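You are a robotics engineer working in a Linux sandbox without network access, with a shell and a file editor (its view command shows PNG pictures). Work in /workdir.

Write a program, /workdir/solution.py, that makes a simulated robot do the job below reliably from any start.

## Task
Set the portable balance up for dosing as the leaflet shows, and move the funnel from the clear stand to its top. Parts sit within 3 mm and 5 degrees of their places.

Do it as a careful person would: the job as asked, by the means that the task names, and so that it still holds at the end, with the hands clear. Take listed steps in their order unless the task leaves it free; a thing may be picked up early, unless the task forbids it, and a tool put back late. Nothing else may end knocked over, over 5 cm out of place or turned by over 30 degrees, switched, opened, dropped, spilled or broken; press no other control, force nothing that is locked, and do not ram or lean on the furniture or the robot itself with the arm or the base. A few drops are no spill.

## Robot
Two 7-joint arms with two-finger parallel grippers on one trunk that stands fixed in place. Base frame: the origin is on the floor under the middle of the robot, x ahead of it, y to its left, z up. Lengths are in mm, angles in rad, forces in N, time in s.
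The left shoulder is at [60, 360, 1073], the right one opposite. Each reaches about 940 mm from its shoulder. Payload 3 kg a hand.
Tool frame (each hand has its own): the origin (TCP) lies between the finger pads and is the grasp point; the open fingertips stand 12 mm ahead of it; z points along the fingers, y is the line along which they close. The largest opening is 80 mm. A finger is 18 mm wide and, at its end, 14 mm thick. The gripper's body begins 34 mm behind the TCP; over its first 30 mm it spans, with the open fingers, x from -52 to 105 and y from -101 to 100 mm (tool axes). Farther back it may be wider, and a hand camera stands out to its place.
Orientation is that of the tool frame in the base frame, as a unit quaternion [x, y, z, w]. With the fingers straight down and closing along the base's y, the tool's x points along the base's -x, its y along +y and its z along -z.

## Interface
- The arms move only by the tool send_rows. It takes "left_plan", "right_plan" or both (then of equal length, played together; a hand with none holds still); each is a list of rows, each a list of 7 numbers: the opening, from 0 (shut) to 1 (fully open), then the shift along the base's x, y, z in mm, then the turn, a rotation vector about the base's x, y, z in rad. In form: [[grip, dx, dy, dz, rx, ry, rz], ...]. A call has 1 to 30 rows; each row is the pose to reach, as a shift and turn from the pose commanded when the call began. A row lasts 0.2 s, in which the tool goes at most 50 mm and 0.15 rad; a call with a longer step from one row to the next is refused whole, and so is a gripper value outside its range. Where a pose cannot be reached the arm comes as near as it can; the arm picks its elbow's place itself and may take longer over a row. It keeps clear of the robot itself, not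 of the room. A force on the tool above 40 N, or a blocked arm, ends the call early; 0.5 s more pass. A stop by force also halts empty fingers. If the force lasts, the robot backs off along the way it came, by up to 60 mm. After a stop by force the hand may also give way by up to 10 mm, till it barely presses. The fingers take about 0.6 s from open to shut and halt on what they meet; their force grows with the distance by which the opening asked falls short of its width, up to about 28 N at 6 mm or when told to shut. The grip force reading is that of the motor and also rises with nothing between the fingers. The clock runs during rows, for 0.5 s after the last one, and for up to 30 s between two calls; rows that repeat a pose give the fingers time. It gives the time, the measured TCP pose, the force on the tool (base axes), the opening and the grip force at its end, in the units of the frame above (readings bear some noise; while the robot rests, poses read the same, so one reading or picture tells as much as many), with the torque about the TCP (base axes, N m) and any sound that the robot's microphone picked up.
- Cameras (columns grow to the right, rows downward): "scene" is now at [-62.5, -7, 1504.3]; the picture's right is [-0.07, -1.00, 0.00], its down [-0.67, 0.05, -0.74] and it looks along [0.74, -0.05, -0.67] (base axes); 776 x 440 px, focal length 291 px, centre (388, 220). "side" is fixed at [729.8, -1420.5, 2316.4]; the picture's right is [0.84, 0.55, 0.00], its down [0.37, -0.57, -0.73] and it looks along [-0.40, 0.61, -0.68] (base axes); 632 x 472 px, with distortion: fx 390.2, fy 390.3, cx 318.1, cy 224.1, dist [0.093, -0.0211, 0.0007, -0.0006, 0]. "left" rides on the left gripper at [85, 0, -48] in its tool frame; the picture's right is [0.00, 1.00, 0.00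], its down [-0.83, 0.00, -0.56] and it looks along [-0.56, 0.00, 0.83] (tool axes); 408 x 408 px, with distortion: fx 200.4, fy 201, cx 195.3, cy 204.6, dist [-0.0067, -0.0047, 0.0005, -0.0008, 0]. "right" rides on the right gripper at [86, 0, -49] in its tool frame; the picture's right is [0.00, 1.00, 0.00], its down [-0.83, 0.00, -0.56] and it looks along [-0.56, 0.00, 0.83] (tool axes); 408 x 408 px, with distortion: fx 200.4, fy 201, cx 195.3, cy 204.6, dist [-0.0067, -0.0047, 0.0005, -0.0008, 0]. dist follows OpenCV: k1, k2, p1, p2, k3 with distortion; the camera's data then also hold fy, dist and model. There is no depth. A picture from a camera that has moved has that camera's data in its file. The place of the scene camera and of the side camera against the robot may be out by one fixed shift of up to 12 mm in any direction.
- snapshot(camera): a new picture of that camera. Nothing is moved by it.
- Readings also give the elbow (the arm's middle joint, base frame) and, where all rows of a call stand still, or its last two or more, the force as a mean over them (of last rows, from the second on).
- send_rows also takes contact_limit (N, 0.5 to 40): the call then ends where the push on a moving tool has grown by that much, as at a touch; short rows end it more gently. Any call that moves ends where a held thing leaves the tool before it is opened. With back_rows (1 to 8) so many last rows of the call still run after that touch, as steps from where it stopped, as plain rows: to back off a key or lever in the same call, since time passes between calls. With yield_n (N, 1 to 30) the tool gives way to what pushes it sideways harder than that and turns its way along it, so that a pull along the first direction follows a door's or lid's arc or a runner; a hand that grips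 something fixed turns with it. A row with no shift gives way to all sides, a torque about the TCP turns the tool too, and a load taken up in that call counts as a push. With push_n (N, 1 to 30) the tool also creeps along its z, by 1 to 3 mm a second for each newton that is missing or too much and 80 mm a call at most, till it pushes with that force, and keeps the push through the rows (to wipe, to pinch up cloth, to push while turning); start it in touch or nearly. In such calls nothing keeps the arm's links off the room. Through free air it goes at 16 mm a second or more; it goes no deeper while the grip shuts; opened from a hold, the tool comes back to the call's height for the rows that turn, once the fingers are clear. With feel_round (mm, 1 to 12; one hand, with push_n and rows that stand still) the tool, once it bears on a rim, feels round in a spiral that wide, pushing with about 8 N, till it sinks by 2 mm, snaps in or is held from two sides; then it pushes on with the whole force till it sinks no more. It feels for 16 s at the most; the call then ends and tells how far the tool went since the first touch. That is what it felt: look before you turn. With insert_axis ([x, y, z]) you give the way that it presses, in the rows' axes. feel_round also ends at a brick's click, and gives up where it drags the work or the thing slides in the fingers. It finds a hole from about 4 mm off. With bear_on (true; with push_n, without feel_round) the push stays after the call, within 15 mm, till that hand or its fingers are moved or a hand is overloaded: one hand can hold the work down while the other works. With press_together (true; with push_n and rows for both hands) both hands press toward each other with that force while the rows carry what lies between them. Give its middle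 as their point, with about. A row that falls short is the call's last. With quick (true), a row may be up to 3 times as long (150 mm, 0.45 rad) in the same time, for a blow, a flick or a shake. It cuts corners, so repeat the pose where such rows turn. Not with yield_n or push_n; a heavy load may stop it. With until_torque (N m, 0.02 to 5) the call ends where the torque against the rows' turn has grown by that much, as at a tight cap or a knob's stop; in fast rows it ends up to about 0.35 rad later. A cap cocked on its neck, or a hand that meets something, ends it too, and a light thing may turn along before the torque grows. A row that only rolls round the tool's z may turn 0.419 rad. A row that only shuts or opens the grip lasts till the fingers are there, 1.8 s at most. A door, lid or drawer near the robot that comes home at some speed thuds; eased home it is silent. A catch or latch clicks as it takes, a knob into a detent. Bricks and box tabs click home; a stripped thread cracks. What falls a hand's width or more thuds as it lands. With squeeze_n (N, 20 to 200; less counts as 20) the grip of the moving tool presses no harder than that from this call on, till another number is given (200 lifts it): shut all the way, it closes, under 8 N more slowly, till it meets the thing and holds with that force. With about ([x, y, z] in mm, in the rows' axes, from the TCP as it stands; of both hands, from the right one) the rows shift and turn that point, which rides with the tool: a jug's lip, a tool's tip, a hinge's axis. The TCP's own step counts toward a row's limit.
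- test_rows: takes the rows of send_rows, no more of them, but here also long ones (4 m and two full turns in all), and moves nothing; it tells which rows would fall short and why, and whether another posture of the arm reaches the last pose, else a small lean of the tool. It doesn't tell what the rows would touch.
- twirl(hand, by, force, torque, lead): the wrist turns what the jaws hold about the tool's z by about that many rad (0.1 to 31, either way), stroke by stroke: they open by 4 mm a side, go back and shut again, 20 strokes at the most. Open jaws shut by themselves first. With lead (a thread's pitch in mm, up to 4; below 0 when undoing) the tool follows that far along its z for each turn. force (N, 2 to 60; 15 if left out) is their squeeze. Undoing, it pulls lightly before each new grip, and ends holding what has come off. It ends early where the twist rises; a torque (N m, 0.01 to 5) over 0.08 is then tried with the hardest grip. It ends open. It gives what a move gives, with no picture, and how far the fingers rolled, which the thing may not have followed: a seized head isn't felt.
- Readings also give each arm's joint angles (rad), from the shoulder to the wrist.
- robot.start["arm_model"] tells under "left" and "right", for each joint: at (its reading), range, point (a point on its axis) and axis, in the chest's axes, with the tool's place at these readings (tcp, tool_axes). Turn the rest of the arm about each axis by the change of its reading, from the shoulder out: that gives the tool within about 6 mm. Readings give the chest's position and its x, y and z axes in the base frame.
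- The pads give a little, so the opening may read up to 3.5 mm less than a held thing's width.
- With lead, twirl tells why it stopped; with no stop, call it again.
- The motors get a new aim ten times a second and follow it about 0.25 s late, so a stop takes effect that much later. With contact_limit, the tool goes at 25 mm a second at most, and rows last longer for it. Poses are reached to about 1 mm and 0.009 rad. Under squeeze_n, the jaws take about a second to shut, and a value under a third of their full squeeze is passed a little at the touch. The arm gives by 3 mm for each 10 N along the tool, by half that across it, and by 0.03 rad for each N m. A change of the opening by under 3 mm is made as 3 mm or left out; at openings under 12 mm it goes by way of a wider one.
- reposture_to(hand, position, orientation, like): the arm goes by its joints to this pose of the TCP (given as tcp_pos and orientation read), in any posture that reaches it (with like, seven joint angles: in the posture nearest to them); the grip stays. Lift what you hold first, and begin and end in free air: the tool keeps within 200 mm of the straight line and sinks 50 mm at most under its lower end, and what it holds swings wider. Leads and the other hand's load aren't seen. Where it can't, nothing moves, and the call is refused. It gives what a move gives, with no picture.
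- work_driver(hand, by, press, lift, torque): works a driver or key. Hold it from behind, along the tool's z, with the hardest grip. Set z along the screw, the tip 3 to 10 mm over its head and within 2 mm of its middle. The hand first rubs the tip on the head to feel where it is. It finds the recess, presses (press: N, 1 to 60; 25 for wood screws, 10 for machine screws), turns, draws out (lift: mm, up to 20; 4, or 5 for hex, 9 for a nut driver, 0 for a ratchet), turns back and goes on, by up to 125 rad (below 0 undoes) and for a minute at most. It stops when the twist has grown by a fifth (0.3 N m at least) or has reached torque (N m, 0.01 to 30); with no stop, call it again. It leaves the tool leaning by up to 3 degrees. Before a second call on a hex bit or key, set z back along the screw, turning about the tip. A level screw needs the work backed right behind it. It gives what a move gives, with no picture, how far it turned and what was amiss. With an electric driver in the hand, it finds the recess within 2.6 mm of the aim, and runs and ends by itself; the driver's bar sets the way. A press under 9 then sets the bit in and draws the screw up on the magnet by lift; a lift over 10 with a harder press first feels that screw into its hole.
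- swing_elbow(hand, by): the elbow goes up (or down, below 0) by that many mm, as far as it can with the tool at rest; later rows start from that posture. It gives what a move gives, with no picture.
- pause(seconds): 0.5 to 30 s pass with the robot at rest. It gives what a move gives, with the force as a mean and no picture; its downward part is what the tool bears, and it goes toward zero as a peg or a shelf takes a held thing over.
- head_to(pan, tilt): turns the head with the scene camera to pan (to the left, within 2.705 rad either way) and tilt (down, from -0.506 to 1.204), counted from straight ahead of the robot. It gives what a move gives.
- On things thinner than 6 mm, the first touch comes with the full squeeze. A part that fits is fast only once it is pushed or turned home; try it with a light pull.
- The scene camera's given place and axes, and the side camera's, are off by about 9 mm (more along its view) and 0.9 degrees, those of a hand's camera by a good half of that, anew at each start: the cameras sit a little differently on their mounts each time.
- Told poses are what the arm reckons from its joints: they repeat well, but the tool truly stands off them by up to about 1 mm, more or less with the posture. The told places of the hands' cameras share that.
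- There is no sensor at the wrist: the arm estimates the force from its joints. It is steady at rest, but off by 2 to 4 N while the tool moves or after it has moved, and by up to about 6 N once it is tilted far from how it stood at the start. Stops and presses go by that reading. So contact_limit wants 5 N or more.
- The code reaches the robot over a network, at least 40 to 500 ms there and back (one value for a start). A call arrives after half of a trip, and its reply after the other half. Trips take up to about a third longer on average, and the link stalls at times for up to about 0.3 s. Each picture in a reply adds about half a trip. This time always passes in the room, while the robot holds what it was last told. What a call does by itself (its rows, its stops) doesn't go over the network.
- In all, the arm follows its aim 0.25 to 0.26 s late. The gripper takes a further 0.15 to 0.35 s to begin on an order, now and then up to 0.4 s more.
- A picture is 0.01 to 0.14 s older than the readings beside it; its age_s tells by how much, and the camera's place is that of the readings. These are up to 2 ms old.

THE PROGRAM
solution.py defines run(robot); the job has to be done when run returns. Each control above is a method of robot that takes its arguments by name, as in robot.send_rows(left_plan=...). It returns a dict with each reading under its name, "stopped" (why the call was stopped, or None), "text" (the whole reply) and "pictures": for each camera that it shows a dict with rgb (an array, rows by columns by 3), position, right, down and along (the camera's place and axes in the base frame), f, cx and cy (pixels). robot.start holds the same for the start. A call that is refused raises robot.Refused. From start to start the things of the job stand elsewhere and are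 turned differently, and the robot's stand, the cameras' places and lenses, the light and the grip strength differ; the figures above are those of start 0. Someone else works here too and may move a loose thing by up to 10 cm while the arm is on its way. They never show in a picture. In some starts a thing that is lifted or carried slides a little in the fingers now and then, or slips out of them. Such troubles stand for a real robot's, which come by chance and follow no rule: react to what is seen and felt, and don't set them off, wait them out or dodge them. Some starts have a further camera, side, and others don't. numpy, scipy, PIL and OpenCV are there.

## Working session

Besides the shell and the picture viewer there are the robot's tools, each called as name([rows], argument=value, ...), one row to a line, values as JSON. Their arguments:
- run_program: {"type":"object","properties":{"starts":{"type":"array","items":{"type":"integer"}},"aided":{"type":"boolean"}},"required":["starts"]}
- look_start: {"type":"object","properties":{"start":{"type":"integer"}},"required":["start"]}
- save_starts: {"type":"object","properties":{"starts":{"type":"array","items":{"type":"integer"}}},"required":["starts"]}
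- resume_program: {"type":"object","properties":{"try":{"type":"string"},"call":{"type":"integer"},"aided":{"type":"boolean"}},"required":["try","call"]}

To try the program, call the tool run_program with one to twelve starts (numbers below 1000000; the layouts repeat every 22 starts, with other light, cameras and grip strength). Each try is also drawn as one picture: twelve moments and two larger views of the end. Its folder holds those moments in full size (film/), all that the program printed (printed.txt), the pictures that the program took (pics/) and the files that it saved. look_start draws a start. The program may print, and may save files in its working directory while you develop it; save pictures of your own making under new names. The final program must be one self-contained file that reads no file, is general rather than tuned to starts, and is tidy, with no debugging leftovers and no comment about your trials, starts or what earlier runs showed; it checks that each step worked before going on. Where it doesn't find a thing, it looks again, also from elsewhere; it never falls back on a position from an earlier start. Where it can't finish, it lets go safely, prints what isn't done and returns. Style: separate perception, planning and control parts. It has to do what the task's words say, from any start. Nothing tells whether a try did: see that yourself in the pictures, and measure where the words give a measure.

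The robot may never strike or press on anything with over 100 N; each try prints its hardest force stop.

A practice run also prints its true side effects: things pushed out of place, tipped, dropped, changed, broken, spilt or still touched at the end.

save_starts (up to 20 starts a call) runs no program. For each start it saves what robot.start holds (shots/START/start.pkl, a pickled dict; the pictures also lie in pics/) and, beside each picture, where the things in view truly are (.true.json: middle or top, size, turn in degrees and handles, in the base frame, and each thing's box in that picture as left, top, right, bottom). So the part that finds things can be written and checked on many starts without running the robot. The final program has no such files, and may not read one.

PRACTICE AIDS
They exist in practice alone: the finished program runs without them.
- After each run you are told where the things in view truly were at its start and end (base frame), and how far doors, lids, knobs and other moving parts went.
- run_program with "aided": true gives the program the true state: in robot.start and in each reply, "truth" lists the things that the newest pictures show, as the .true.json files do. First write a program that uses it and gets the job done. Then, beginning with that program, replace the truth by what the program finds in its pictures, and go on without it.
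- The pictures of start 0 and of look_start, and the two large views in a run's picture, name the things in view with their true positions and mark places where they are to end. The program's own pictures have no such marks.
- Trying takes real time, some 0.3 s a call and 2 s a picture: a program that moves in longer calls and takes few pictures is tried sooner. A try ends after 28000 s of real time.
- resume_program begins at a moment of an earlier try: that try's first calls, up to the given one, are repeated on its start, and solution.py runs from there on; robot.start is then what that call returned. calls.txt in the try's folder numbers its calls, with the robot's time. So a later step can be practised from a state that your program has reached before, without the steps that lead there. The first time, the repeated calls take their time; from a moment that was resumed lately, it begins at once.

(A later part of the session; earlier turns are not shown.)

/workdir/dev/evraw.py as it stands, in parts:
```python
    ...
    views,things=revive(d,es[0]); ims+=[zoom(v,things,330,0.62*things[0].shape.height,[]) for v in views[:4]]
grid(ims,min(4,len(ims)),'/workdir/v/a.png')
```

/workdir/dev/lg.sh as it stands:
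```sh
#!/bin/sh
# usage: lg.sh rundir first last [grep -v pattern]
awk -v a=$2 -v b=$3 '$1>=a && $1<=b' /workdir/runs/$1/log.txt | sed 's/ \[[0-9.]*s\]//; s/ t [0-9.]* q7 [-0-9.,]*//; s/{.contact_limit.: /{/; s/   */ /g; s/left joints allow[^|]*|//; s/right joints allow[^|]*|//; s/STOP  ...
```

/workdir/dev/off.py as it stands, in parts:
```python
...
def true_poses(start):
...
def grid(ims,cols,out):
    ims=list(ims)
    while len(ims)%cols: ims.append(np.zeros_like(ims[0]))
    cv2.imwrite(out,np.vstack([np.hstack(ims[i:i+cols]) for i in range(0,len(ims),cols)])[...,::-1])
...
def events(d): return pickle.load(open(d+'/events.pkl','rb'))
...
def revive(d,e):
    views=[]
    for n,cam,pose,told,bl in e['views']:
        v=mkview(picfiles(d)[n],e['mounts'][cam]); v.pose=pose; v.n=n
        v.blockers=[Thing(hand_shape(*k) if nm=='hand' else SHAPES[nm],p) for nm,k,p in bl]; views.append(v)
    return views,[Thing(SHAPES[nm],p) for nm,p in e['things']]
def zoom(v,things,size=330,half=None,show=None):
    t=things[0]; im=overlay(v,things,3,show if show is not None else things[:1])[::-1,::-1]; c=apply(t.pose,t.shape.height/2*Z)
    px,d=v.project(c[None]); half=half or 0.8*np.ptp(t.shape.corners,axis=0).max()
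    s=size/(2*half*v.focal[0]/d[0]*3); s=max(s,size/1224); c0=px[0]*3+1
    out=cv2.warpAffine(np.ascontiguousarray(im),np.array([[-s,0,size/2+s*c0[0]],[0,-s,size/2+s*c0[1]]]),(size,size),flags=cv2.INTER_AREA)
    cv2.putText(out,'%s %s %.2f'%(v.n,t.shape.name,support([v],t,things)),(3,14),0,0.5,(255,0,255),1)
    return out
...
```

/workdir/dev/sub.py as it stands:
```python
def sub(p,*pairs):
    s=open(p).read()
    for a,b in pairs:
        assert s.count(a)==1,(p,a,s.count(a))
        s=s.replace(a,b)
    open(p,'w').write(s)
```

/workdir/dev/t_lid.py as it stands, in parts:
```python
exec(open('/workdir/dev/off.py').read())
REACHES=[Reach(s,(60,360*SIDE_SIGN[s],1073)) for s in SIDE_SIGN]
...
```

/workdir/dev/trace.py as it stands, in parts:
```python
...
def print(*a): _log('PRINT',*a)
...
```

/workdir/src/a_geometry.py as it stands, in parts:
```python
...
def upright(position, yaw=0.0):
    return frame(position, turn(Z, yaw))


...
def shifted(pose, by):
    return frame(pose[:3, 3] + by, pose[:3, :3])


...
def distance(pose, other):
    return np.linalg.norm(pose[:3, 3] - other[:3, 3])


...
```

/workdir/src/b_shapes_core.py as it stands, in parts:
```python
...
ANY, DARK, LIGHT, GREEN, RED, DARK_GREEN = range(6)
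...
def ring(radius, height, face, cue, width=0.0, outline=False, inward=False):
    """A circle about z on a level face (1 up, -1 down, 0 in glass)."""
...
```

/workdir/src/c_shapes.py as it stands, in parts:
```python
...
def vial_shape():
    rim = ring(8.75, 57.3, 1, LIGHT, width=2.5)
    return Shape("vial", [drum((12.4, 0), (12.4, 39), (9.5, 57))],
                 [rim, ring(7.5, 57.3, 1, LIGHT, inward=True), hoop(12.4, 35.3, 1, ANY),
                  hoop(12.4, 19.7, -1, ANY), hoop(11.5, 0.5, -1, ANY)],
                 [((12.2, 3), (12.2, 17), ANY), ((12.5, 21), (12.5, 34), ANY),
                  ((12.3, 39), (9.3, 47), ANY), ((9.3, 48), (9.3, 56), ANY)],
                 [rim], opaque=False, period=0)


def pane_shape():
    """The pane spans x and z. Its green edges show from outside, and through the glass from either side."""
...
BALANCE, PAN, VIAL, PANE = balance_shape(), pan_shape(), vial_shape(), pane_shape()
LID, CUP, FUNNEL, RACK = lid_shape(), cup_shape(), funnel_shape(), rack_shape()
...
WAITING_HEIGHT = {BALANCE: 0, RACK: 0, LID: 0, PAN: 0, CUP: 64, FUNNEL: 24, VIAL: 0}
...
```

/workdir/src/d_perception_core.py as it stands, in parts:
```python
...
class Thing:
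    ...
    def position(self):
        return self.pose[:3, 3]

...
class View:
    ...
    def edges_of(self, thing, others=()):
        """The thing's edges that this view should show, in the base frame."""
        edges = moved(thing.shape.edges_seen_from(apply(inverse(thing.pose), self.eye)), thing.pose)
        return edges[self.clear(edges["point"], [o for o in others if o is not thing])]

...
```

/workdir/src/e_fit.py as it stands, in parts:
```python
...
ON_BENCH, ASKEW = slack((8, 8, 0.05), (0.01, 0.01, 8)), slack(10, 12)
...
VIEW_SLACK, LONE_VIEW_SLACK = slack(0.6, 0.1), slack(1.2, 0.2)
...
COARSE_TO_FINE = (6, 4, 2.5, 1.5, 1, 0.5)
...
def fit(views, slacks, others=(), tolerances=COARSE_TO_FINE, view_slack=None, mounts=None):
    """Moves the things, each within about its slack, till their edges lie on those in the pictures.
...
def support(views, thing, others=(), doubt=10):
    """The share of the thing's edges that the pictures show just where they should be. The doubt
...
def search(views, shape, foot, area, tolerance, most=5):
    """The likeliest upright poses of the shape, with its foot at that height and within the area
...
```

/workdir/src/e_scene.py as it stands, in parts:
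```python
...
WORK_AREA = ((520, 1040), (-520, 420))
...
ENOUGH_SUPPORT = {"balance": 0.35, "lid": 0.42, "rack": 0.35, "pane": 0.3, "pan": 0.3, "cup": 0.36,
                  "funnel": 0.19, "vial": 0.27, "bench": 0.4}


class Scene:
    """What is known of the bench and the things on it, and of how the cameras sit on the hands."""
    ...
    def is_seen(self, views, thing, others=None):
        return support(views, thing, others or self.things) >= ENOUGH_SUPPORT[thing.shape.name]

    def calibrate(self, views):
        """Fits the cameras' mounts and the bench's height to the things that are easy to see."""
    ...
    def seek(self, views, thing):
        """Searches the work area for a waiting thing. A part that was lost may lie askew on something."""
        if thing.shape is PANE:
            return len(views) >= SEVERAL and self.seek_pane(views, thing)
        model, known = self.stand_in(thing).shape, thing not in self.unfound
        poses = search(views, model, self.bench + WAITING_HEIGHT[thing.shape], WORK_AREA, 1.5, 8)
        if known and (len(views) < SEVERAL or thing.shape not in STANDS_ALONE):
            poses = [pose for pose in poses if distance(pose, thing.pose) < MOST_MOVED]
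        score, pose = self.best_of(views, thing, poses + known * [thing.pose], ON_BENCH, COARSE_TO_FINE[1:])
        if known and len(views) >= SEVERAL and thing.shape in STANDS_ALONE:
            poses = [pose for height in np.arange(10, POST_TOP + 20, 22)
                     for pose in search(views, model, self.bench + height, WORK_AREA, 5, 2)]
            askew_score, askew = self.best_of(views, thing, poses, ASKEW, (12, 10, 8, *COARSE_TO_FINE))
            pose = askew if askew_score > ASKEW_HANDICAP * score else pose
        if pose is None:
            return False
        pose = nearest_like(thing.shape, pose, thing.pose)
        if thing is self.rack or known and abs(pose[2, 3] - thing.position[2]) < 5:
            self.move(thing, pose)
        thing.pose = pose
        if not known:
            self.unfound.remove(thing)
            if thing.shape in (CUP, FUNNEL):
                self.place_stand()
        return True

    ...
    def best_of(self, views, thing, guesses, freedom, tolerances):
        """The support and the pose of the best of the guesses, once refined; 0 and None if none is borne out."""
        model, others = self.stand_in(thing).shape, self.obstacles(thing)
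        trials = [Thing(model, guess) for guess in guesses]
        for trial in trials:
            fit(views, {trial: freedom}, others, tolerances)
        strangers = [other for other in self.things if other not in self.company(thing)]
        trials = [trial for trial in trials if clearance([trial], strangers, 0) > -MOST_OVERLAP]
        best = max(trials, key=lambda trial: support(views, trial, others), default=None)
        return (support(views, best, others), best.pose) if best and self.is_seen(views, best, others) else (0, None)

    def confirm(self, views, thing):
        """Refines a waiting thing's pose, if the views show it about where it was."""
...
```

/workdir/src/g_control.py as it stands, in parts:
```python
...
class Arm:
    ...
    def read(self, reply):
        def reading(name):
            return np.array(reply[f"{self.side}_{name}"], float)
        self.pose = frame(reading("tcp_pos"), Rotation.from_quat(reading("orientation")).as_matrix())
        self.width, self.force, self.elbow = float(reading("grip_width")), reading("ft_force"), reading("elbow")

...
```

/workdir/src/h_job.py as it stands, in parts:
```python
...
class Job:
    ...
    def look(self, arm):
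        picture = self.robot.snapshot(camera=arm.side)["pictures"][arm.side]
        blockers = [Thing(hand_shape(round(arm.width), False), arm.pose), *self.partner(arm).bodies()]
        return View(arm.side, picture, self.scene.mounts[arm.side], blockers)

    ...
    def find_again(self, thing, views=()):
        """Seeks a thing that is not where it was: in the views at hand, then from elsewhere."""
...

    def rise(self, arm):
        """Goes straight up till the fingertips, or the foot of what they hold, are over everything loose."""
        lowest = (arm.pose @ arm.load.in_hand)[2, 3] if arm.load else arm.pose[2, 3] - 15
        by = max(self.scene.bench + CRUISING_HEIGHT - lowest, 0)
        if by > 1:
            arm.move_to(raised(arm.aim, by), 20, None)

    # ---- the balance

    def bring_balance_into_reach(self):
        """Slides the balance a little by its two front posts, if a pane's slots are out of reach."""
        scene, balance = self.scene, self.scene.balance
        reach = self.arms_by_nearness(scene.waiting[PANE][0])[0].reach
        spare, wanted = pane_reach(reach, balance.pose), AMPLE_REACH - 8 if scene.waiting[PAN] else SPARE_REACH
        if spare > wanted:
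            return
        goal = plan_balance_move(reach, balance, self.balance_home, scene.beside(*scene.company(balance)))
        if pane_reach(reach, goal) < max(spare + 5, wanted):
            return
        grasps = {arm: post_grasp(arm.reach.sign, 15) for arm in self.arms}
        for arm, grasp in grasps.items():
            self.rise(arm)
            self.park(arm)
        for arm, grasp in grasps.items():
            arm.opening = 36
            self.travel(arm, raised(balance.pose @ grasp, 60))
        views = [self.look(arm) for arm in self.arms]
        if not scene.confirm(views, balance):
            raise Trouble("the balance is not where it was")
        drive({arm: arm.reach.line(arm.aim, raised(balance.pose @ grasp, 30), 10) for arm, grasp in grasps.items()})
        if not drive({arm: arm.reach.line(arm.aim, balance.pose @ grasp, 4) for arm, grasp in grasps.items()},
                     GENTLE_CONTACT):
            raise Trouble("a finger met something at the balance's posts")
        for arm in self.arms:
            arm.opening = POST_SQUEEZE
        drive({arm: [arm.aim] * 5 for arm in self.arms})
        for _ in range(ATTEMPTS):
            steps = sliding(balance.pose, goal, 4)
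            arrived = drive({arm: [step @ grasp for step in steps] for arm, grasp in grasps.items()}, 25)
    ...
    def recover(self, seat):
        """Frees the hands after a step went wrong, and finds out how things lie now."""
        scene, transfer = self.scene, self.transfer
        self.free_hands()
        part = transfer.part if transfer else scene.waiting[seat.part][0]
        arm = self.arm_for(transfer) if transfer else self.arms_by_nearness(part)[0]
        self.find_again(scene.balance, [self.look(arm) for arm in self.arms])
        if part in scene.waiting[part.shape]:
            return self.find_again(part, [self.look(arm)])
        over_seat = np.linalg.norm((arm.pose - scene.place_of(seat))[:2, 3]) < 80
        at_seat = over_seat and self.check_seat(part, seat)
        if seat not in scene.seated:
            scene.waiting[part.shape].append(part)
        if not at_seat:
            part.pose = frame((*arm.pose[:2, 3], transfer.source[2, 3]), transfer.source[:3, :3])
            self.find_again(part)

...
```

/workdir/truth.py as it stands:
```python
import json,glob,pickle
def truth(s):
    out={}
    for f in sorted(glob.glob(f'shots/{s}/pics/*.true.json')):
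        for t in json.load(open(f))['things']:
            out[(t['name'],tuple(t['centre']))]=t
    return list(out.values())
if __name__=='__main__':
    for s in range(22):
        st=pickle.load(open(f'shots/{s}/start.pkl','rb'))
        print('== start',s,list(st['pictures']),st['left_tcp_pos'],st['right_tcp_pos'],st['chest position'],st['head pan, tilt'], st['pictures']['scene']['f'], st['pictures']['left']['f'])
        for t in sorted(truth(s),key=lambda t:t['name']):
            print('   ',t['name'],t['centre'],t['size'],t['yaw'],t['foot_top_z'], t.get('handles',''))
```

```bash
cd /workdir && grep "^40 " runs/061_start2219/log.txt | cut -c1-130; cat > /tmp/t2.py <<'EOF'
exec(open('/workdir/dev/off.py').read())
d='/workdir/runs/061_start2219'
e=[e for e in events(d) if e['n']==40 and e['things'][0][0]=='vial'][-1]
views,things=revive(d,e); bench=e['bench']
ps=search(views,VIAL,bench,WORK_AREA,1.5,25)
for p in ps:
    t=Thing(VIAL,p); fit(views,{t:ON_BENCH},things[1:],COARSE_TO_FINE[1:]); print(p[:2,3],t.position[:2],'%.2f'%support(views,t,things[1:]),sum(len(v.edges_of(t,things[1:]))>5 for v in views))
t=Thing(VIAL,upright((617,-331,bench))); fit(views,{t:ON_BENCH},things[1:],COARSE_TO_FINE[1:]); print('true',t.position,'%.2f'%support(views,t,things[1:]),[('%.2f'%support([v],t,things[1:])) for v in views])
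ims=[zoom(v,[t]+things[1:],200,60) for v in views if len(v.edges_of(t,things[1:]))>5]
ims+=[zoom(v,things,200,60) for v in views if len(v.edges_of(things[0],things[1:]))>5][:6]
grid(ims,6,'/workdir/v/a.png')
EOF
OMP_NUM_THREADS=1 python3 /tmp/t2.py
```

```text
40    rows r 26 [-239.4 -124.    59.6] g80  -> [ 500.6 -329.2 1025.1] f [ 1.6 -0.1  0.2] w 79.9 t 38.6 q7 -11,-16,14,142,5,53,1
40 is_seen balance True (810.6 -51.0 726.0 y-0.1 l0.0) 0.83 [0.3s]
40 is_seen rack True (708.6 148.2 725.9 y13.1 l0.0) 0.69 [0.3s]
40 is_seen lid True (888.3 241.4 726.0 y75.1 l0.0) 0.88 [0.2s]
40 is_seen pan True (710.0 -194.9 726.0 y0.0 l0.0) 0.82 [0.1s]
40 is_seen cup True (856.7 -310.7 790.0 y0.0 l0.0) 0.91 [0.1s]
40 is_seen balance True (810.6 -51.0 726.0 y-0.1 l0.0) 0.83 [0.3s]
40 is_seen rack True (708.6 148.2 726.0 y13.1 l0.0) 0.69 [0.3s]
40 is_seen lid True (888.3 241.4 726.0 y75.1 l0.0) 0.88 [0.2s]
40 is_seen pan True (710.0 -194.9 726.0 y0.0 l0.0) 0.82 [0.1s]
40 is_seen cup True (856.7 -310.6 790.0 y0.0 l0.0) 0.90 [0.1s]
40 calibrate 726.0 [array([-0.1,  2.1,  4.3, -0.1,  0.4,  0.4]), array([-3.6,  1.1, 10.9,  0.4,  0.5,  0. ])] [18.2s]
40 is_seen balance True (810.6 -51.0 726.0 y-0.1 l0.0) 0.83 [0.3s]
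40 seek balance True (810.6 -51.0 726.0 y-0.1 l0.0) [10.1s]
40 is_seen rack True (708.6 148.2 726.0 y-166.9 l0.0) 0.69 [0.3s]
40 seek rack True (708.6 148.2 726.0 y13.1 l0.0) [10.8s]
40 is_seen lid True (888.3 241.4 726.0 y75.1 l0.0) 0.88 [0.2s]
40 seek lid True (888.3 241.4 726.0 y-14.9 l0.0) [6.1s]
40 is_seen pan True (710.0 -194.9 726.0 y0.0 l0.0) 0.82 [0.1s]
40 seek pan True (710.0 -194.9 726.0 y0.0 l0.0) [3.7s]
40 is_seen cup True (856.7 -310.6 790.0 y0.0 l0.0) 0.90 [0.1s]
40 seek cup True (856.7 -310.6 790.0 y0.0 l0.0) [3.1s]
40 is_seen funnel True (865.6 -380.4 750.0 y-0.0 l0.0) 0.60 [0.1s]
40 seek funnel True (865.6 -380.4 750.0 y-0.0 l0.0) [3.3s]
40 is_seen vial True (997.0 -137.7 726.0 y-0.0 l0.0) 0.29 [0.1s]
40 seek vial True (997.0 -137.7 726.0 y-0.0 l0.0) [3.5s]
40 plan_balance_move (777.7 -23.4 726.0 y17.4 l0.0) 26 [1.5s]
[ 996. -140.] [ 997.01 -137.74] 0.29 7
[1002. -260.] [ 999.99 -263.41] 0.28 7
[ 964. -262.] [ 965.17 -267.5 ] 0.22 8
[728.  -6.] [725.85  -3.7 ] 0.17 12
[880. 296.] [884.73 298.96] 0.13 9
[858. 252.] [860.16 249.65] 0.15 9
[890. 232.] [888.37 232.51] 0.17 9
[828. 192.] [828.61 190.82] 0.18 9
[976.  -4.] [976.09  -3.67] 0.21 8
[884. 190.] [884.86 191.53] 0.16 10
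[826. 296.] [826.85 297.56] 0.14 8
[692. -74.] [694.5  -71.47] 0.18 11
[702. -40.] [699.89 -37.79] 0.17 12
[714. -90.] [715.2  -91.72] 0.22 11
[678. -16.] [679.09 -15.3 ] 0.16 12
[716. 148.] [716.55 146.14] 0.16 9
[ 616. -332.] [ 617.35 -331.86] 0.61 9
[714. 164.] [715.6  164.41] 0.17 9
[726.  22.] [725.76  19.34] 0.18 11
[1030. -112.] [1031.28 -114.78] 0.25 7
[ 750. -120.] [ 749.39 -120.7 ] 0.25 7
[734. 132.] [732.17 131.13] 0.16 9
[ 714. -120.] [ 714.37 -121.45] 0.18 9
[938. 238.] [936.   237.01] 0.14 9
[816. 252.] [817.31 251.85] 0.13 7
true [ 617.35 -331.86  725.97] 0.61 ['0.00', '0.40', '0.48', '0.47', '0.00', '0.00', '0.63', '0.48', '0.58', '0.54', '0.58', '0.51']
```

View /workdir/v/a.png

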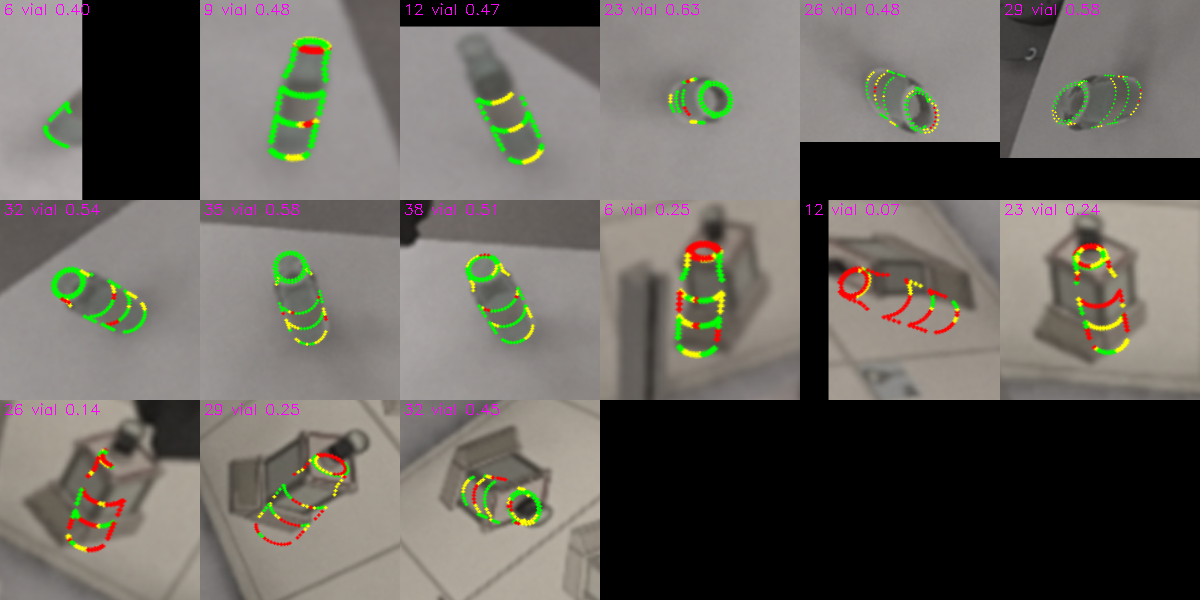

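```bash
cd /workdir && sed -n 1,75p src/b_shapes_core.py; grep -n "CUE_MIX" -A3 src/d_perception_core.py | head -40; ls -d runs/0[345]*/events.pkl runs/06*/events.pkl | wc -l
```

```text
# ======================================================================================
# Shapes
# ======================================================================================

# What sets an edge off in a picture: any change, or the thing's being darker, lighter, greener,
# redder, or both darker and greener than what lies beside it.
ANY, DARK, LIGHT, GREEN, RED, DARK_GREEN = range(6)

EDGE = np.dtype([("point", float, 3), ("tangent", float, 3), ("outward", float, 3),
                 ("faces", float, (2, 3)), ("cue", int), ("width", float), ("outline", bool)])
EDGE_SPACING = 3.0


def edge_points(points, tangent, outward, faces, cue, width, outline):
    edges = np.zeros(len(points), EDGE)
    edges["point"], edges["tangent"], edges["outward"] = points, unit(tangent), unit(outward)
    edges["faces"][:, 0], edges["faces"][:, 1] = faces
    edges["cue"], edges["width"], edges["outline"] = cue, width, outline
    return edges


def moved(edges, pose):
    edges = edges.copy()
    edges["point"] = apply(pose, edges["point"])
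    for key in ("tangent", "outward", "faces"):
        edges[key] = edges[key] @ pose[:3, :3].T
    return edges


def along(a, b):
    a, b = np.asarray(a, float), np.asarray(b, float)
    n = max(1, round(np.linalg.norm(b - a) / EDGE_SPACING))
    return a + np.outer((np.arange(n) + 0.5) / n, b - a), b - a


def corner(a, b, face, other_face, cue):
    """A straight edge between two faces, which counts where it is part of the outline."""
    return edge_points(*along(a, b), np.add(face, other_face), (face, other_face), cue, 0, True)


def border(a, b, face, outward, cue):
    """The straight border of a patch on a face."""
    return edge_points(*along(a, b), outward, (face, face), cue, 0, False)


def stripe(a, b, face, width, cue):
    """A narrow straight line on a face, or in free air if the face is zero."""
    return edge_points(*along(a, b), Z, (face, face), cue, width, False)


def ring(radius, height, face, cue, width=0.0, outline=False, inward=False):
    """A circle about z on a level face (1 up, -1 down, 0 in glass)."""
    angles = np.linspace(0, 2 * np.pi, round(2 * np.pi * radius / 2.0), endpoint=False)
    radial = np.c_[np.cos(angles), np.sin(angles), 0 * angles]
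    outward = radial + face * Z if outline else -radial if inward else radial
    return edge_points(radius * radial + height * Z, np.cross(Z, radial), outward,
                       (face * Z, radial if outline else face * Z), cue, width, outline)


def hoop(radius, height, upper, cue, width=0.0):
    """The upper (1) or lower (-1) border of a band round a wall about z, or a line round that wall."""
    edges = ring(radius, height, 0, cue, width)
    edges["faces"] = edges["outward"][:, None]
    edges["outward"] = upper * Z
    return edges


def wall_outline(low, high, cue, eye):
    """The two lines along which the eye grazes a round wall between two (radius, height) points."""
    (r0, z0), (r1, z1) = low, high
    grazing = (r0 + (eye[2] - z0) * (r1 - r0) / (z1 - z0)) / max(np.hypot(eye[0], eye[1]), 1e-6)
    if abs(grazing) > 0.97:
        return []
136:CUE_MIX = np.array([[0, 0, 0], [-1 / 3] * 3, [1 / 3] * 3, [-1.2, 1.2, 0], [1, -1, 0], [-1.2, 0.85, 0]])
137-PROFILE_STEP = 0.5
138-FAINTEST_EDGE = 0.007
139-FINEST_DETAIL = 0.8
--
159:    fall = -np.einsum("nsc,nc->ns", slope, CUE_MIX[edges["cue"]])
160-    fall = np.where((edges["cue"] == ANY)[:, None], np.sqrt((slope ** 2).mean(axis=2)), fall)
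161-    index = np.arange(pad, pad + 2 * n + 1)[None]
162-    half = np.round(half_width).astype(int)[:, None]
79
```

```bash
cd /workdir && cat > dev/rank.py <<'EOF'
exec(open('/workdir/dev/off.py').read())
import os,multiprocessing as mp
def survey_of(d):
    try:
        es=[e for e in events(d) if e['things'][0][0]=='vial' and len(e['views'])>=12]
        e=es[0]; views,things=revive(d,e)
    except Exception as x: return None
    return views,things,e['bench']
def variant(shape,marks):
    s=copy.copy(shape); s.marks=np.concatenate(marks); return s
VAR={'vL':(VIAL,variant(VIAL,[ring(8.75,57.3,1,LIGHT,width=2.5)])),
     'vD':(VIAL,variant(VIAL,[ring(8.75,57.3,1,DARK,width=2.5)])),
     'vLD':(VIAL,variant(VIAL,[ring(8.75,57.3,1,LIGHT,width=2.5),ring(8.75,57.3,1,DARK,width=2.5)])),
     'vLi':(VIAL,variant(VIAL,[ring(8.75,57.3,1,LIGHT,width=2.5),ring(7.0,57.3,1,LIGHT,inward=True)])),
     'fun':(FUNNEL,FUNNEL),'pan':(PAN,PAN),'cup':(CUP,CUP)}
def one(d):
    r=survey_of(d)
    if r is None: return None
    views,things,bench=r; s=int(d.split('start')[-1]); tp=true_poses(s); out=[]
    for k,(sh,m) in VAR.items():
        ps=search(views,m,bench+WAITING_HEIGHT[sh],WORK_AREA,1.5,60); t=tp[sh][0]
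        rk=[i for i,p in enumerate(ps) if np.linalg.norm((p-t)[:2,3])<7]
        out.append('%s %2d'%(k,rk[0] if rk else 99))
        if k in('vL','fun','pan','cup'):
            T=Thing(sh,upright((*t[:2,3],bench+WAITING_HEIGHT[sh]))); oth=[o for o in things if o.shape is not sh]; fit(views,{T:ON_BENCH},oth,COARSE_TO_FINE[1:]); out[-1]+='(%.2f)'%support(views,T,oth)
    return '%s %s'%(os.path.basename(d),' '.join(out))
if __name__=='__main__':
    ds={}
    for d in sorted(glob.glob('/workdir/runs/0*')):
        if os.path.exists(d+'/events.pkl') and int(os.path.basename(d)[:3])>=28: ds.setdefault(d.split('start')[-1],[]).append(d)
    def first(dl):
        for d in dl[::-1]:
            r=one(d)
            if r: return r
    with mp.Pool(2) as p:
        for r in p.imap(first,list(ds.values())):
            if r: print(r,flush=True)
EOF
time OMP_NUM_THREADS=1 timeout 570 python3 dev/rank.py > /tmp/rank.txt 2>&1; cat /tmp/rank.txt | sed 's/_start/_/' 
```

```text
028_18 vL 17(0.67) vD 99 vLD 21 vLi  0 fun  0(0.74) pan  0(0.86) cup  0(0.93)
056_11 vL  1(0.65) vD 99 vLD  1 vLi  2 fun  0(0.64) pan  0(0.84) cup  0(0.90)
057_33 vL  2(0.71) vD  8 vLD  3 vLi  0 fun  0(0.70) pan  0(0.87) cup  0(0.94)
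035_22 vL  1(0.68) vD 99 vLD  1 vLi  0 fun  0(0.67) pan  0(0.80) cup  0(0.90)
035_23 vL  0(0.69) vD  2 vLD  0 vLi  1 fun  0(0.72) pan  0(0.77) cup  0(0.88)
035_24 vL  0(0.62) vD 99 vLD  0 vLi  0 fun  0(0.62) pan  0(0.83) cup  0(0.89)
035_25 vL  0(0.63) vD 99 vLD  7 vLi  1 fun  0(0.65) pan  0(0.82) cup  0(0.89)
035_26 vL  1(0.65) vD 13 vLD  5 vLi  2 fun  0(0.67) pan  0(0.87) cup  0(0.92)
035_27 vL  0(0.64) vD 14 vLD  0 vLi  2 fun  0(0.67) pan  0(0.80) cup  0(0.89)
035_28 vL  7(0.58) vD  7 vLD 11 vLi  1 fun  0(0.69) pan  0(0.83) cup  0(0.90)
035_29 vL  0(0.58) vD 99 vLD  0 vLi  0 fun  0(0.57) pan  0(0.79) cup  0(0.84)
035_30 vL  0(0.67) vD  2 vLD  0 vLi  0 fun  0(0.70) pan  0(0.83) cup  0(0.93)
035_31 vL  3(0.54) vD 99 vLD 15 vLi  0 fun  0(0.71) pan  0(0.80) cup  0(0.85)
036_32 vL  0(0.65) vD  0 vLD  0 vLi  0 fun  0(0.65) pan  0(0.87) cup  0(0.93)
036_34 vL  0(0.66) vD 99 vLD  8 vLi  0 fun  0(0.69) pan  0(0.84) cup  0(0.91)
036_35 vL  1(0.73) vD  3 vLD  0 vLi  0 fun  0(0.67) pan  0(0.84) cup  0(0.93)
036_36 vL  0(0.55) vD 99 vLD  0 vLi  0 fun  0(0.60) pan  0(0.79) cup  0(0.82)
036_37 vL  3(0.63) vD  4 vLD  2 vLi  1 fun  0(0.73) pan  0(0.88) cup  0(0.93)
036_38 vL  1(0.65) vD  4 vLD  0 vLi  2 fun  0(0.68) pan  0(0.87) cup  0(0.93)
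036_39 vL  1(0.68) vD 10 vLD  2 vLi  2 fun  0(0.70) pan  0(0.82) cup  0(0.90)
036_40 vL  4(0.64) vD 99 vLD 10 vLi  0 fun  0(0.73) pan  0(0.83) cup  0(0.92)
036_41 vL  1(0.61) vD 99 vLD  0 vLi  0 fun  0(0.63) pan  0(0.82) cup  0(0.91)
036_42 vL  0(0.72) vD  0 vLD  0 vLi  0 fun  0(0.68) pan  0(0.87) cup  0(0.88)
036_43 vL  0(0.65) vD  0 vLD  0 vLi  0 fun  0(0.73) pan  0(0.82) cup  0(0.91)
036_55 vL  2(0.69) vD 99 vLD  2 vLi  1 fun  0(0.68) pan  0(0.84) cup  0(0.92)
037_0 vL  2(0.66) vD 99 vLD  3 vLi  2 fun  0(0.67) pan  0(0.82) cup  0(0.88)
037_1 vL  0(0.65) vD  5 vLD  0 vLi  1 fun  0(0.72) pan  0(0.81) cup  0(0.90)
037_10 vL  0(0.65) vD  0 vLD  0 vLi  0 fun  0(0.70) pan  0(0.81) cup  0(0.90)
037_12 vL  0(0.69) vD 99 vLD  1 vLi  0 fun  0(0.74) pan  0(0.87) cup  0(0.94)
037_13 vL  0(0.74) vD  1 vLD  0 vLi  0 fun  0(0.72) pan  0(0.85) cup  0(0.93)
037_2 vL  0(0.72) vD  2 vLD  0 vLi  0 fun  0(0.65) pan  0(0.85) cup  0(0.94)
037_3 vL  0(0.71) vD  6 vLD  4 vLi  1 fun  0(0.70) pan  0(0.87) cup  0(0.93)
037_4 vL  3(0.67) vD  5 vLD  2 vLi  2 fun  0(0.70) pan  0(0.85) cup  0(0.91)
037_5 vL  0(0.63) vD 18 vLD  0 vLi  2 fun  0(0.64) pan  0(0.84) cup  0(0.89)
037_6 vL  3(0.64) vD  1 vLD  1 vLi  0 fun  0(0.74) pan  0(0.81) cup  0(0.91)
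037_8 vL  3(0.67) vD  5 vLD  1 vLi  3 fun  0(0.64) pan  0(0.88) cup  0(0.93)
037_9 vL  0(0.57) vD 99 vLD  7 vLi  0 fun  0(0.74) pan  0(0.87) cup  0(0.89)
059_1112 vL  0(0.68) vD 99 vLD  5 vLi  1 fun  0(0.71) pan  0(0.85) cup  0(0.91)
060_1113 vL  0(0.76) vD  1 vLD  0 vLi  0 fun  0(0.70) pan  0(0.88) cup  0(0.93)
059_1114 vL  0(0.66) vD  2 vLD  0 vLi  0 fun  0(0.64) pan  0(0.85) cup  0(0.92)
060_1115 vL 18(0.63) vD 99 vLD 19 vLi  1 fun  0(0.73) pan  0(0.83) cup  0(0.89)
060_1116 vL  0(0.68) vD  2 vLD  0 vLi  0 fun  0(0.70) pan  0(0.83) cup  0(0.91)
060_1117 vL  1(0.62) vD  8 vLD  4 vLi  2 fun  0(0.68) pan  0(0.81) cup  0(0.88)
060_1118 vL 22(0.62) vD  1 vLD  2 vLi  0 fun  0(0.71) pan  0(0.87) cup  0(0.92)
060_1119 vL  1(0.68) vD 99 vLD  1 vLi  0 fun  0(0.67) pan  0(0.83) cup  0(0.92)
061_2214 vL  0(0.59) vD  4 vLD  0 vLi  0 fun  3(0.61) pan  0(0.77) cup  0(0.85)
061_2215 vL 17(0.56) vD 18 vLD 17 vLi  1 fun  0(0.64) pan  0(0.80) cup  0(0.82)
061_2216 vL  0(0.64) vD  9 vLD  0 vLi  2 fun  0(0.66) pan  0(0.83) cup  0(0.89)
061_2217 vL  0(0.71) vD  5 vLD  0 vLi  0 fun  0(0.76) pan  0(0.85) cup  0(0.94)
061_2218 vL 15(0.64) vD 99 vLD 18 vLi  0 fun  0(0.75) pan  0(0.87) cup  0(0.94)
061_2219 vL 16(0.61) vD 99 vLD 12 vLi  3 fun  0(0.60) pan  0(0.82) cup  0(0.90)
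061_2220 vL  0(0.70) vD  4 vLD  0 vLi  0 fun  0(0.68) pan  0(0.87) cup  0(0.91)
061_2221 vL  0(0.69) vD  0 vLD  0 vLi  0 fun  0(0.73) pan  0(0.85) cup  0(0.90)
061_2222 vL  3(0.67) vD  6 vLD  2 vLi  2 fun  0(0.67) pan  0(0.86) cup  0(0.91)
061_2223 vL  2(0.65) vD  2 vLD  0 vLi  1 fun  0(0.72) pan  0(0.86) cup  0(0.89)
061_2224 vL  0(0.63) vD 10 vLD  6 vLi  0 fun  1(0.62) pan  0(0.81) cup  0(0.86)
061_2225 vL  0(0.68) vD  5 vLD  0 vLi  0 fun  0(0.67) pan  0(0.87) cup  0(0.93)
real	3m57.915s
user	7m31.181s
sys	0m9.716s
```

```bash
cd /workdir && python3 - <<'EOF'
exec(open('dev/sub.py').read())
sub('src/c_shapes.py',
('''                 [rim], opaque=False, period=0)


def pane_shape''','''                 [rim, ring(7, 57.3, 1, LIGHT, inward=True)], opaque=False, period=0)


def pane_shape'''))
sub('src/e_scene.py',
('''                  "funnel": 0.19, "vial": 0.27, "bench": 0.4}
''','''                  "funnel": 0.19, "vial": 0.27, "bench": 0.4}
# What a search turns up needs more, as print and clutter match a small shape in part.
CONVINCING_SUPPORT = 0.4
'''),
('''WORK_AREA, 1.5, 8)''','''WORK_AREA, 1.5, 14)'''),
('''        return (support(views, best, others), best.pose) if best and self.is_seen(views, best, others) else (0, None)
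''','''        score = support(views, best, others) if best and self.is_seen(views, best, others) else 0
        return (score, best.pose) if score >= CONVINCING_SUPPORT else (0, None)
'''))
EOF
grep -h "is_seen" -A1 runs/059*/log.txt runs/060*/log.txt runs/061*/log.txt | grep -v "^4[0-9] " | grep -B1 " seek \| seek$" | grep "is_seen" | sed 's/TRUE.*//; s/(.*)//; s/\[.*//' | awk '{k=$3" "$4; a[k]=a[k]" |"; for(i=5;i<=NF;i++)a[k]=a[k]" "$i} END{for(k in a)print k,a[k]}' | cut -c1-900; grep "is_seen pan" runs/060_start1115/log.txt | tail -3 | cut -c1-100;  W=150 dev/lg.sh 061_start2224 276 320 | grep -v rows | head -20
```

```text
rack True  | 0.80 | 0.75 | 0.73 | 0.79
pan False  | 0.27
balance False  | 0.06 0.66
pane True  | 0.69 | 0.66 | 0.61 | 0.77
vial True  | 0.65 | 0.64 | 0.59 | 0.66
balance True  | 0.65 0.75 | 0.23 0.60 | 0.64 0.72 | 0.63 0.82 | 0.60 0.67 | 0.75 0.69 | 0.40 0.61 | 0.43 0.56 | 0.68 0.49 | 0.60 0.49 | 0.55 0.71 | 0.44 0.50 0.50 | 0.67 0.80 | 0.72 0.24 | 0.74 0.13 | 0.74 0.10 | 0.50 0.54 | 0.70 0.77 | 0.64 0.64 | 0.63 0.74 | 0.83 0.86 | 0.78 0.15 | 0.68 0.67 | 0.64 0.60 | 0.60 0.71 | 0.74 0.79 | 0.46 0.71 | 0.55 0.59 | 0.00 0.69 | 0.54 0.61
lid True  | 0.79 0.80 0.71 | 0.94 | 0.44 | 0.90 | 0.90 | 0.80 | 0.89 0.89 | 0.93 | 0.86 0.85 | 0.87 0.86 | 0.90 0.85 | 0.91
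lid False  | 0.16 | 0.31 | 0.36 | 0.14 | 0.22 0.35 0.19 | 0.14 | 0.20 | 0.35 | 0.24 | 0.18 0.15 | 0.15 | 0.16 | 0.19 | 0.23 | 0.29 0.28
pan True  | 0.31 | 0.78 | 0.40 | 0.69 0.60 0.65 | 0.87 | 0.74 0.75 0.70 | 0.84
116 is_seen pan False (782.7 -24.5 776.4 y-0.3 l0.5) 0.25 0.15 TRUE [273.0, -240.0, 13.0] err [509.6
135 is_seen pan False (654.5 132.1 724.7 y-0.0 l0.0) 0.25 TRUE [273.0, -240.0, 13.0] err [381.5 372.
135 is_seen pan True (1041.0 -145.7 745.9 y-0.3 l11.1) 0.40 TRUE [273.0, -240.0, 13.0] err [765.6  9
276 post_observer [ 767.3 -232.7 955.8] [88.2 45.5 -0.7]
277 is_seen lid True (908.8 224.2 725.4 y95.6 l0.0) 0.94
279 is_seen lid False (909.0 226.8 725.4 y102.0 l0.0) 0.05
279 TROUBLE the lid is not where it was
279 PRINT Trying again, as the lid is not where it was.
284 is_seen balance True (774.3 -31.1 725.4 y16.2 l0.0) 0.54 0.61
284 seek balance True (774.3 -31.1 725.4 y16.2 l0.0)
285 is_seen lid True (877.2 163.3 725.4 y6.0 l0.0) 0.91
285 seek lid True (877.2 163.3 725.4 y96.0 l0.0)
285 plan_step the lid on the posts left cost 2.2 grasp [-1. -1. 30.2] pick [-39. 25. 0.] spare 21 place [-28.8 25. -0. ] spare 73 whole True
289 post_observer [ 767.9 -214.9 989.9] [87.5 35.8 0.4]
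290 is_seen lid True (877.7 163.6 725.4 y-84.0 l0.0) 0.87
292 is_seen lid True (877.8 163.4 725.4 y-84.2 l0.0) 0.67
298 is_seen lid True (878.3 163.3 725.4 y-84.2 l0.0) 0.54
306 is_seen lid True (774.5 -30.2 901.7 y-74.1 l0.3) 0.58 0.54
306 is_seen balance True (774.4 -31.0 725.4 y16.1 l0.0) 0.35 0.63
306 measure_held lid True off seat [-0.8 0.3 36.3 -0.3 0. -0.2] slid [-0.3 0.2 -0.2]
310 is_seen lid True (774.6 -30.5 875.6 y-73.7 l0.3) 0.41 0.63
310 is_seen balance True (774.6 -31.5 725.4 y16.2 l0.0) 0.31 0.63
310 measure_held lid True off seat [-0.9 0.3 10.2 -0.1 0.3 0.2] slid [ 0. 0.2 -0.9]
```

```bash
cd /workdir && cat > /tmp/t3.py <<'EOF'
exec(open('/workdir/dev/off.py').read())
for d in ('060_start1113','059_start1112','060_start1118','060_start1116'):
    d='/workdir/runs/'+d; last=None
    for e in events(d):
        if e['n']>200 and len(e['views'])>=4 and e['n']!=last:
            last=e['n']; views,things=revive(d,e); b=[t for t in things if t.shape is BALANCE][0]
            fit(views,{b:ON_BENCH},things,COARSE_TO_FINE[1:])
            print(d[-4:],e['n'],len(views),'%.2f'%support(views,b,things),end=' | ')
    print()
EOF
OMP_NUM_THREADS=1 python3 /tmp/t3.py
```

```text
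1113 325 5 0.69 | 1113 345 6 0.48 | 

1118 272 6 0.83 | 1118 490 6 0.80 | 
1116 369 6 0.69 | 1116 389 6 0.73 | 1116 403 4 0.65 | 1116 417 4 0.65 | 
```

```bash
cd /workdir && python3 - <<'EOF'
exec(open('dev/sub.py').read())
sub('src/e_scene.py',('CONVINCING_SUPPORT = 0.4\n','CONVINCING_SUPPORT = 0.45\n'))
sub('src/h_job.py',
('''    # ---- the balance

''','''    # ---- the balance

    def locate_balance(self):
        views = [self.look(arm) for arm in self.arms]
        if not self.scene.confirm(views, self.scene.balance):
            self.find_again(self.scene.balance, views)

'''),
('''        views = [self.look(arm) for arm in self.arms]
        if not scene.confirm(views, balance):
            self.find_again(balance, views)
        for arm in self.arms:
''','''        self.locate_balance()
        for arm in self.arms:
'''),
('''        self.find_again(scene.balance, [self.look(arm) for arm in self.arms])
''','''        self.locate_balance()
'''))
EOF
cat > dev/marg.py <<'EOF'
# replays the first survey of recorded runs with the present sources: error and support of each find
exec(open('/workdir/dev/off.py').read())
import os,multiprocessing as mp
def one(d):
    try:
        e=[e for e in events(d) if e['things'][0][0]=='balance' and len(e['views'])==12][0]; views,_=revive(d,e)
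    except Exception: return None
    for v in views: v.pose=v.told
    sc=Scene(); sc.calibrate(views); tp=true_poses(int(d.split('start')[-1])); out=[]
    for t in list(sc.unfound):
        ok=sc.seek(views,t); err=np.linalg.norm((t.pose-tp[t.shape][0])[:2,3])
        if not ok or err>4: out.append('%s %s err %.1f'%(t.shape.name,ok,err))
    return '%s bench %.1f %s'%(os.path.basename(d),sc.bench,out or 'ok')
if __name__=='__main__':
    with mp.Pool(2) as p:
        for r in p.imap(one,['/workdir/runs/'+a for a in sys.argv[1:]]): print(r,flush=True)
EOF
time OMP_NUM_THREADS=1 timeout 570 python3 dev/marg.py 028_start18 060_start1115 060_start1118 061_start2215 061_start2218 061_start2219 061_start2214 061_start2224 035_start28 035_start31
```

```text
028_start18 bench 726.6 ok
060_start1115 bench 724.7 ok
060_start1118 bench 724.0 ok
061_start2215 bench 724.6 ok
061_start2218 bench 726.7 ok
061_start2219 bench 726.0 ok
061_start2214 bench 725.7 ok
061_start2224 bench 725.4 ok
035_start28 bench 725.5 ok
035_start31 bench 727.5 ok
real	5m50.623s
user	11m21.565s
sys	0m4.819s
```

```bash
cd /workdir && python3 - <<'EOF'
import glob,re,collections,numpy as np
A=collections.defaultdict(list)
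for f in glob.glob('runs/06[01]*/log.txt')+glob.glob('runs/05[679]*/log.txt')+glob.glob('runs/03[567]*/log.txt'):
    L=open(f).read().split('\n')
    for i,l in enumerate(L):
        m=re.match(r'(\d+) is_seen (\w+) (True|False) \([^)]*\) ((?:\d\.\d\d ?)+)',l)
        if m and int(m[1])>42:
            v=[float(x) for x in m[4].split()]
            nxt=' '.join(x.split()[1] for x in L[i+1:i+3] if x and x.split()[0]==m[1])
            ctx='held' if 'measure_held' in nxt else 'seated' if 'measure_seated' in nxt else 'seek' if 'seek' in nxt else 'sight'
            if ctx!='seek': A[m[2],ctx].append((np.mean([x for x in v if x>0] or [0]),m[3],f.split('/')[1].replace('_start','_')+':'+m[1]))
for k in sorted(A):
    a=sorted(A[k]); t=[x for x in a if x[1]=='True']
    print(k,len(a),'false',len(a)-len(t),'low',' '.join('%.2f'%x[0] for x in t[:4]),'p10 %.2f'%np.percentile([x[0] for x in t],10),'med %.2f'%np.median([x[0] for x in t]),'| F:',' '.join('%.2f@%s'%(x[0],x[2]) for x in a if x[1]=='False' and x[0]>0.17)[:130])
EOF
```

```text
('balance', 'held') 718 false 0 low 0.45 0.47 0.47 0.47 p10 0.62 med 0.71 | F: 
('balance', 'sight') 129 false 0 low 0.76 0.77 0.78 0.80 p10 0.81 med 0.83 | F: 
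('cup', 'held') 167 false 0 low 0.45 0.48 0.53 0.54 p10 0.58 med 0.72 | F: 
('cup', 'seated') 38 false 0 low 0.68 0.69 0.70 0.70 p10 0.70 med 0.75 | F: 
('cup', 'sight') 122 false 0 low 0.75 0.75 0.78 0.78 p10 0.80 med 0.85 | F: 
('funnel', 'held') 80 false 0 low 0.32 0.34 0.34 0.35 p10 0.38 med 0.45 | F: 
('funnel', 'seated') 40 false 0 low 0.33 0.33 0.36 0.39 p10 0.41 med 0.49 | F: 
('funnel', 'sight') 117 false 0 low 0.21 0.22 0.24 0.24 p10 0.27 med 0.38 | F: 
('lid', 'held') 171 false 1 low 0.49 0.50 0.50 0.51 p10 0.54 med 0.60 | F: 0.36@036_38:294
('lid', 'seated') 39 false 1 low 0.55 0.56 0.56 0.57 p10 0.58 med 0.66 | F: 0.21@059_1112:297
('lid', 'sight') 175 false 5 low 0.45 0.46 0.46 0.49 p10 0.58 med 0.81 | F: 0.20@059_1114:402 0.40@061_2215:323
('pan', 'held') 206 false 0 low 0.52 0.53 0.54 0.55 p10 0.64 med 0.70 | F: 
('pan', 'seated') 48 false 5 low 0.59 0.63 0.64 0.66 p10 0.66 med 0.73 | F: 0.18@059_1113:86 0.18@059_1114:88 0.20@060_1115:116
('pan', 'sight') 164 false 0 low 0.50 0.57 0.60 0.60 p10 0.67 med 0.76 | F: 
('pane', 'held') 545 false 3 low 0.31 0.32 0.33 0.33 p10 0.36 med 0.58 | F: 
('pane', 'seated') 187 false 0 low 0.43 0.56 0.56 0.56 p10 0.63 med 0.70 | F: 
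('pane', 'sight') 633 false 2 low 0.31 0.32 0.32 0.36 p10 0.68 med 0.73 | F: 
('rack', 'sight') 641 false 1 low 0.40 0.41 0.42 0.43 p10 0.56 med 0.76 | F: 
('vial', 'held') 113 false 0 low 0.23 0.27 0.28 0.32 p10 0.35 med 0.42 | F: 
('vial', 'seated') 42 false 0 low 0.40 0.40 0.43 0.44 p10 0.45 med 0.50 | F: 
('vial', 'sight') 126 false 0 low 0.31 0.33 0.33 0.34 p10 0.38 med 0.50 | F: 
```

```bash
cd /workdir && python3 - <<'EOF'
import glob,re,collections,numpy as np
A=collections.defaultdict(list)
for f in glob.glob('runs/06[01]*/log.txt')+glob.glob('runs/05[679]*/log.txt')+glob.glob('runs/03[567]*/log.txt'):
    L=open(f).read().split('\n'); k=0
    for i,l in enumerate(L):
        if ' post_observer' in l or 'plan_step' in l: k=0
        m=re.match(r'(\d+) is_seen (\w+) (True|False) \([^)]*\) ((?:\d\.\d\d ?)+)',l)
        if m and int(m[1])>42:
            v=[float(x) for x in m[4].split()]
            nxt=' '.join(x.split()[1] for x in L[i+1:i+3] if x and x.split()[0]==m[1])
            ctx='held' if 'measure_held' in nxt else 'seated' if 'measure_seated' in nxt else 'seek' if 'seek' in nxt else 'sight'
            tag=f.split('/')[1].replace('_start','_')+':'+m[1]
            if ctx=='sight' and m[2] not in('rack','balance'):
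                k+=1; A[m[2],min(k,4)].append((v[0],m[3],tag))
            if ctx=='held' and m[2] in('vial','pane','funnel'): A[m[2],9].append((np.mean(v),'True',tag+str(v).replace(' ','')))
for k in sorted(A):
    a=sorted(A[k]); t=[x for x in a if x[1]=='True']
    if t: print(k,len(a),' '.join('%.2f@%s'%(x[0],x[2]) for x in t[:3]),'med %.2f'%np.median([x[0] for x in t]))
EOF
```

```text
('cup', 1) 38 0.75@035_29:312 0.80@035_26:298 0.80@035_31:328 med 0.85
('cup', 2) 38 0.78@035_29:314 0.78@036_34:316 0.79@035_26:300 med 0.87
('cup', 3) 42 0.75@036_34:322 0.78@061_2215:353 0.80@035_26:303 med 0.85
('cup', 4) 4 0.83@061_2215:68 0.89@060_1115:68 0.93@060_1118:68 med 0.91
('funnel', 1) 39 0.43@061_2220:341 0.45@035_29:346 0.50@036_42:348 med 0.65
('funnel', 2) 39 0.24@036_34:349 0.26@035_26:327 0.27@061_2214:342 med 0.35
('funnel', 3) 39 0.21@061_2214:348 0.22@061_2215:381 0.24@035_30:394 med 0.29
('funnel', 9) 80 0.32@035_25:370[0.27,0.37] 0.34@035_29:404[0.27,0.4] 0.34@061_2216:366[0.18,0.51] med 0.45
('lid', 1) 61 0.61@060_1113:350 0.65@059_1112:316 0.85@035_23:350 med 0.89
('lid', 2) 54 0.58@059_1112:318 0.58@060_1113:352 0.60@036_41:276 med 0.68
('lid', 3) 53 0.45@060_1113:358 0.46@035_22:269 0.46@059_1114:386 med 0.63
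('lid', 4) 7 0.85@061_2215:68 0.86@057_33:279 0.87@060_1115:68 med 0.88
('pan', 1) 52 0.72@060_1119:103 0.74@035_29:45 0.74@060_1118:134 med 0.79
('pan', 2) 56 0.65@035_30:69 0.67@060_1119:105 0.68@060_1118:183 med 0.76
('pan', 3) 52 0.50@060_1119:111 0.57@061_2223:75 0.60@035_26:75 med 0.69
('pan', 4) 4 0.82@061_2215:68 0.84@060_1115:68 0.88@060_1118:68 med 0.86
('pane', 1) 212 0.36@037_2:121 0.44@037_12:262 0.45@037_12:224 med 0.74
('pane', 2) 211 0.52@037_12:191 0.52@061_2215:204 0.55@037_12:226 med 0.76
('pane', 3) 210 0.31@037_12:269 0.32@037_12:194 0.32@061_2222:139 med 0.71
('pane', 9) 545 0.11@037_12:277[0.12,0.11] 0.14@037_12:202[0.14,0.13] 0.14@037_12:240[0.13,0.14] med 0.58
('vial', 1) 42 0.59@036_36:99 0.60@061_2214:102 0.61@061_2215:126 med 0.71
('vial', 2) 42 0.36@036_37:100 0.37@060_1118:216 0.40@035_23:101 med 0.48
('vial', 3) 42 0.31@061_2214:107 0.33@035_26:104 0.33@061_2215:134 med 0.43
('vial', 9) 113 0.23@061_2217:114[0.32,0.15] 0.27@059_1114:160[0.2,0.34] 0.28@035_28:117[0.34,0.21] med 0.42
```

```bash
cd /workdir && cat > dev/absent.py <<'EOF'
exec(open('/workdir/dev/off.py').read())
import os,multiprocessing as mp
def one(d):
    rng=np.random.default_rng(1); out=[]
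    for nm in('funnel','vial'):
        es=[e for e in events(d) if e['things'][0][0]==nm and e['n']>42]
        for k,e in enumerate([e for e in es if len(e['views'])==1][:2]):
            for _ in range(8):
                views,things=revive(d,e); t=things[0]; a=rng.uniform(0,6.3); r=rng.uniform(14,100)
                if k==0 and _==0: pass
                t.pose=shifted(t.pose,r*np.array([np.cos(a),np.sin(a),0])); p0=t.pose; oth=[o for o in things[1:] if o.shape is not t.shape]
                fit(views,{t:ON_BENCH},oth,view_slack=LONE_VIEW_SLACK)
                out.append((nm,'absent%d'%k,support(views,t,oth) if distance(t.pose,p0)<=8 else 0))
        for e in es:
            if len(e['views'])==2:
                views,things=revive(d,e); out.append((nm,'two',support(views,things[0],things[1:])))
    return out
if __name__=='__main__':
    with mp.Pool(2) as p: R=sum(p.map(one,sorted(glob.glob('/workdir/runs/06[01]*'))+sorted(glob.glob('/workdir/runs/03[56]*'))),[])
    for k in sorted({r[:2] for r in R}):
        v=np.array([r[2] for r in R if r[:2]==k]); print(k,len(v),np.percentile(v,[0,2,10,50,90,98,100]).round(2))
EOF
time OMP_NUM_THREADS=1 timeout 570 python3 dev/absent.py
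```

```text
('funnel', 'absent0') 280 [0.   0.   0.   0.05 0.11 0.18 0.23]
('funnel', 'absent1') 280 [0.   0.   0.   0.05 0.12 0.18 0.29]
('funnel', 'two') 111 [0.28 0.32 0.35 0.44 0.6  0.65 0.67]
('vial', 'absent0') 304 [0.   0.   0.   0.01 0.18 0.25 0.35]
('vial', 'absent1') 304 [0.   0.   0.   0.02 0.12 0.17 0.23]
('vial', 'two') 139 [0.3  0.35 0.39 0.48 0.58 0.59 0.64]
real	0m39.345s
user	1m9.483s
sys	0m0.724s
```

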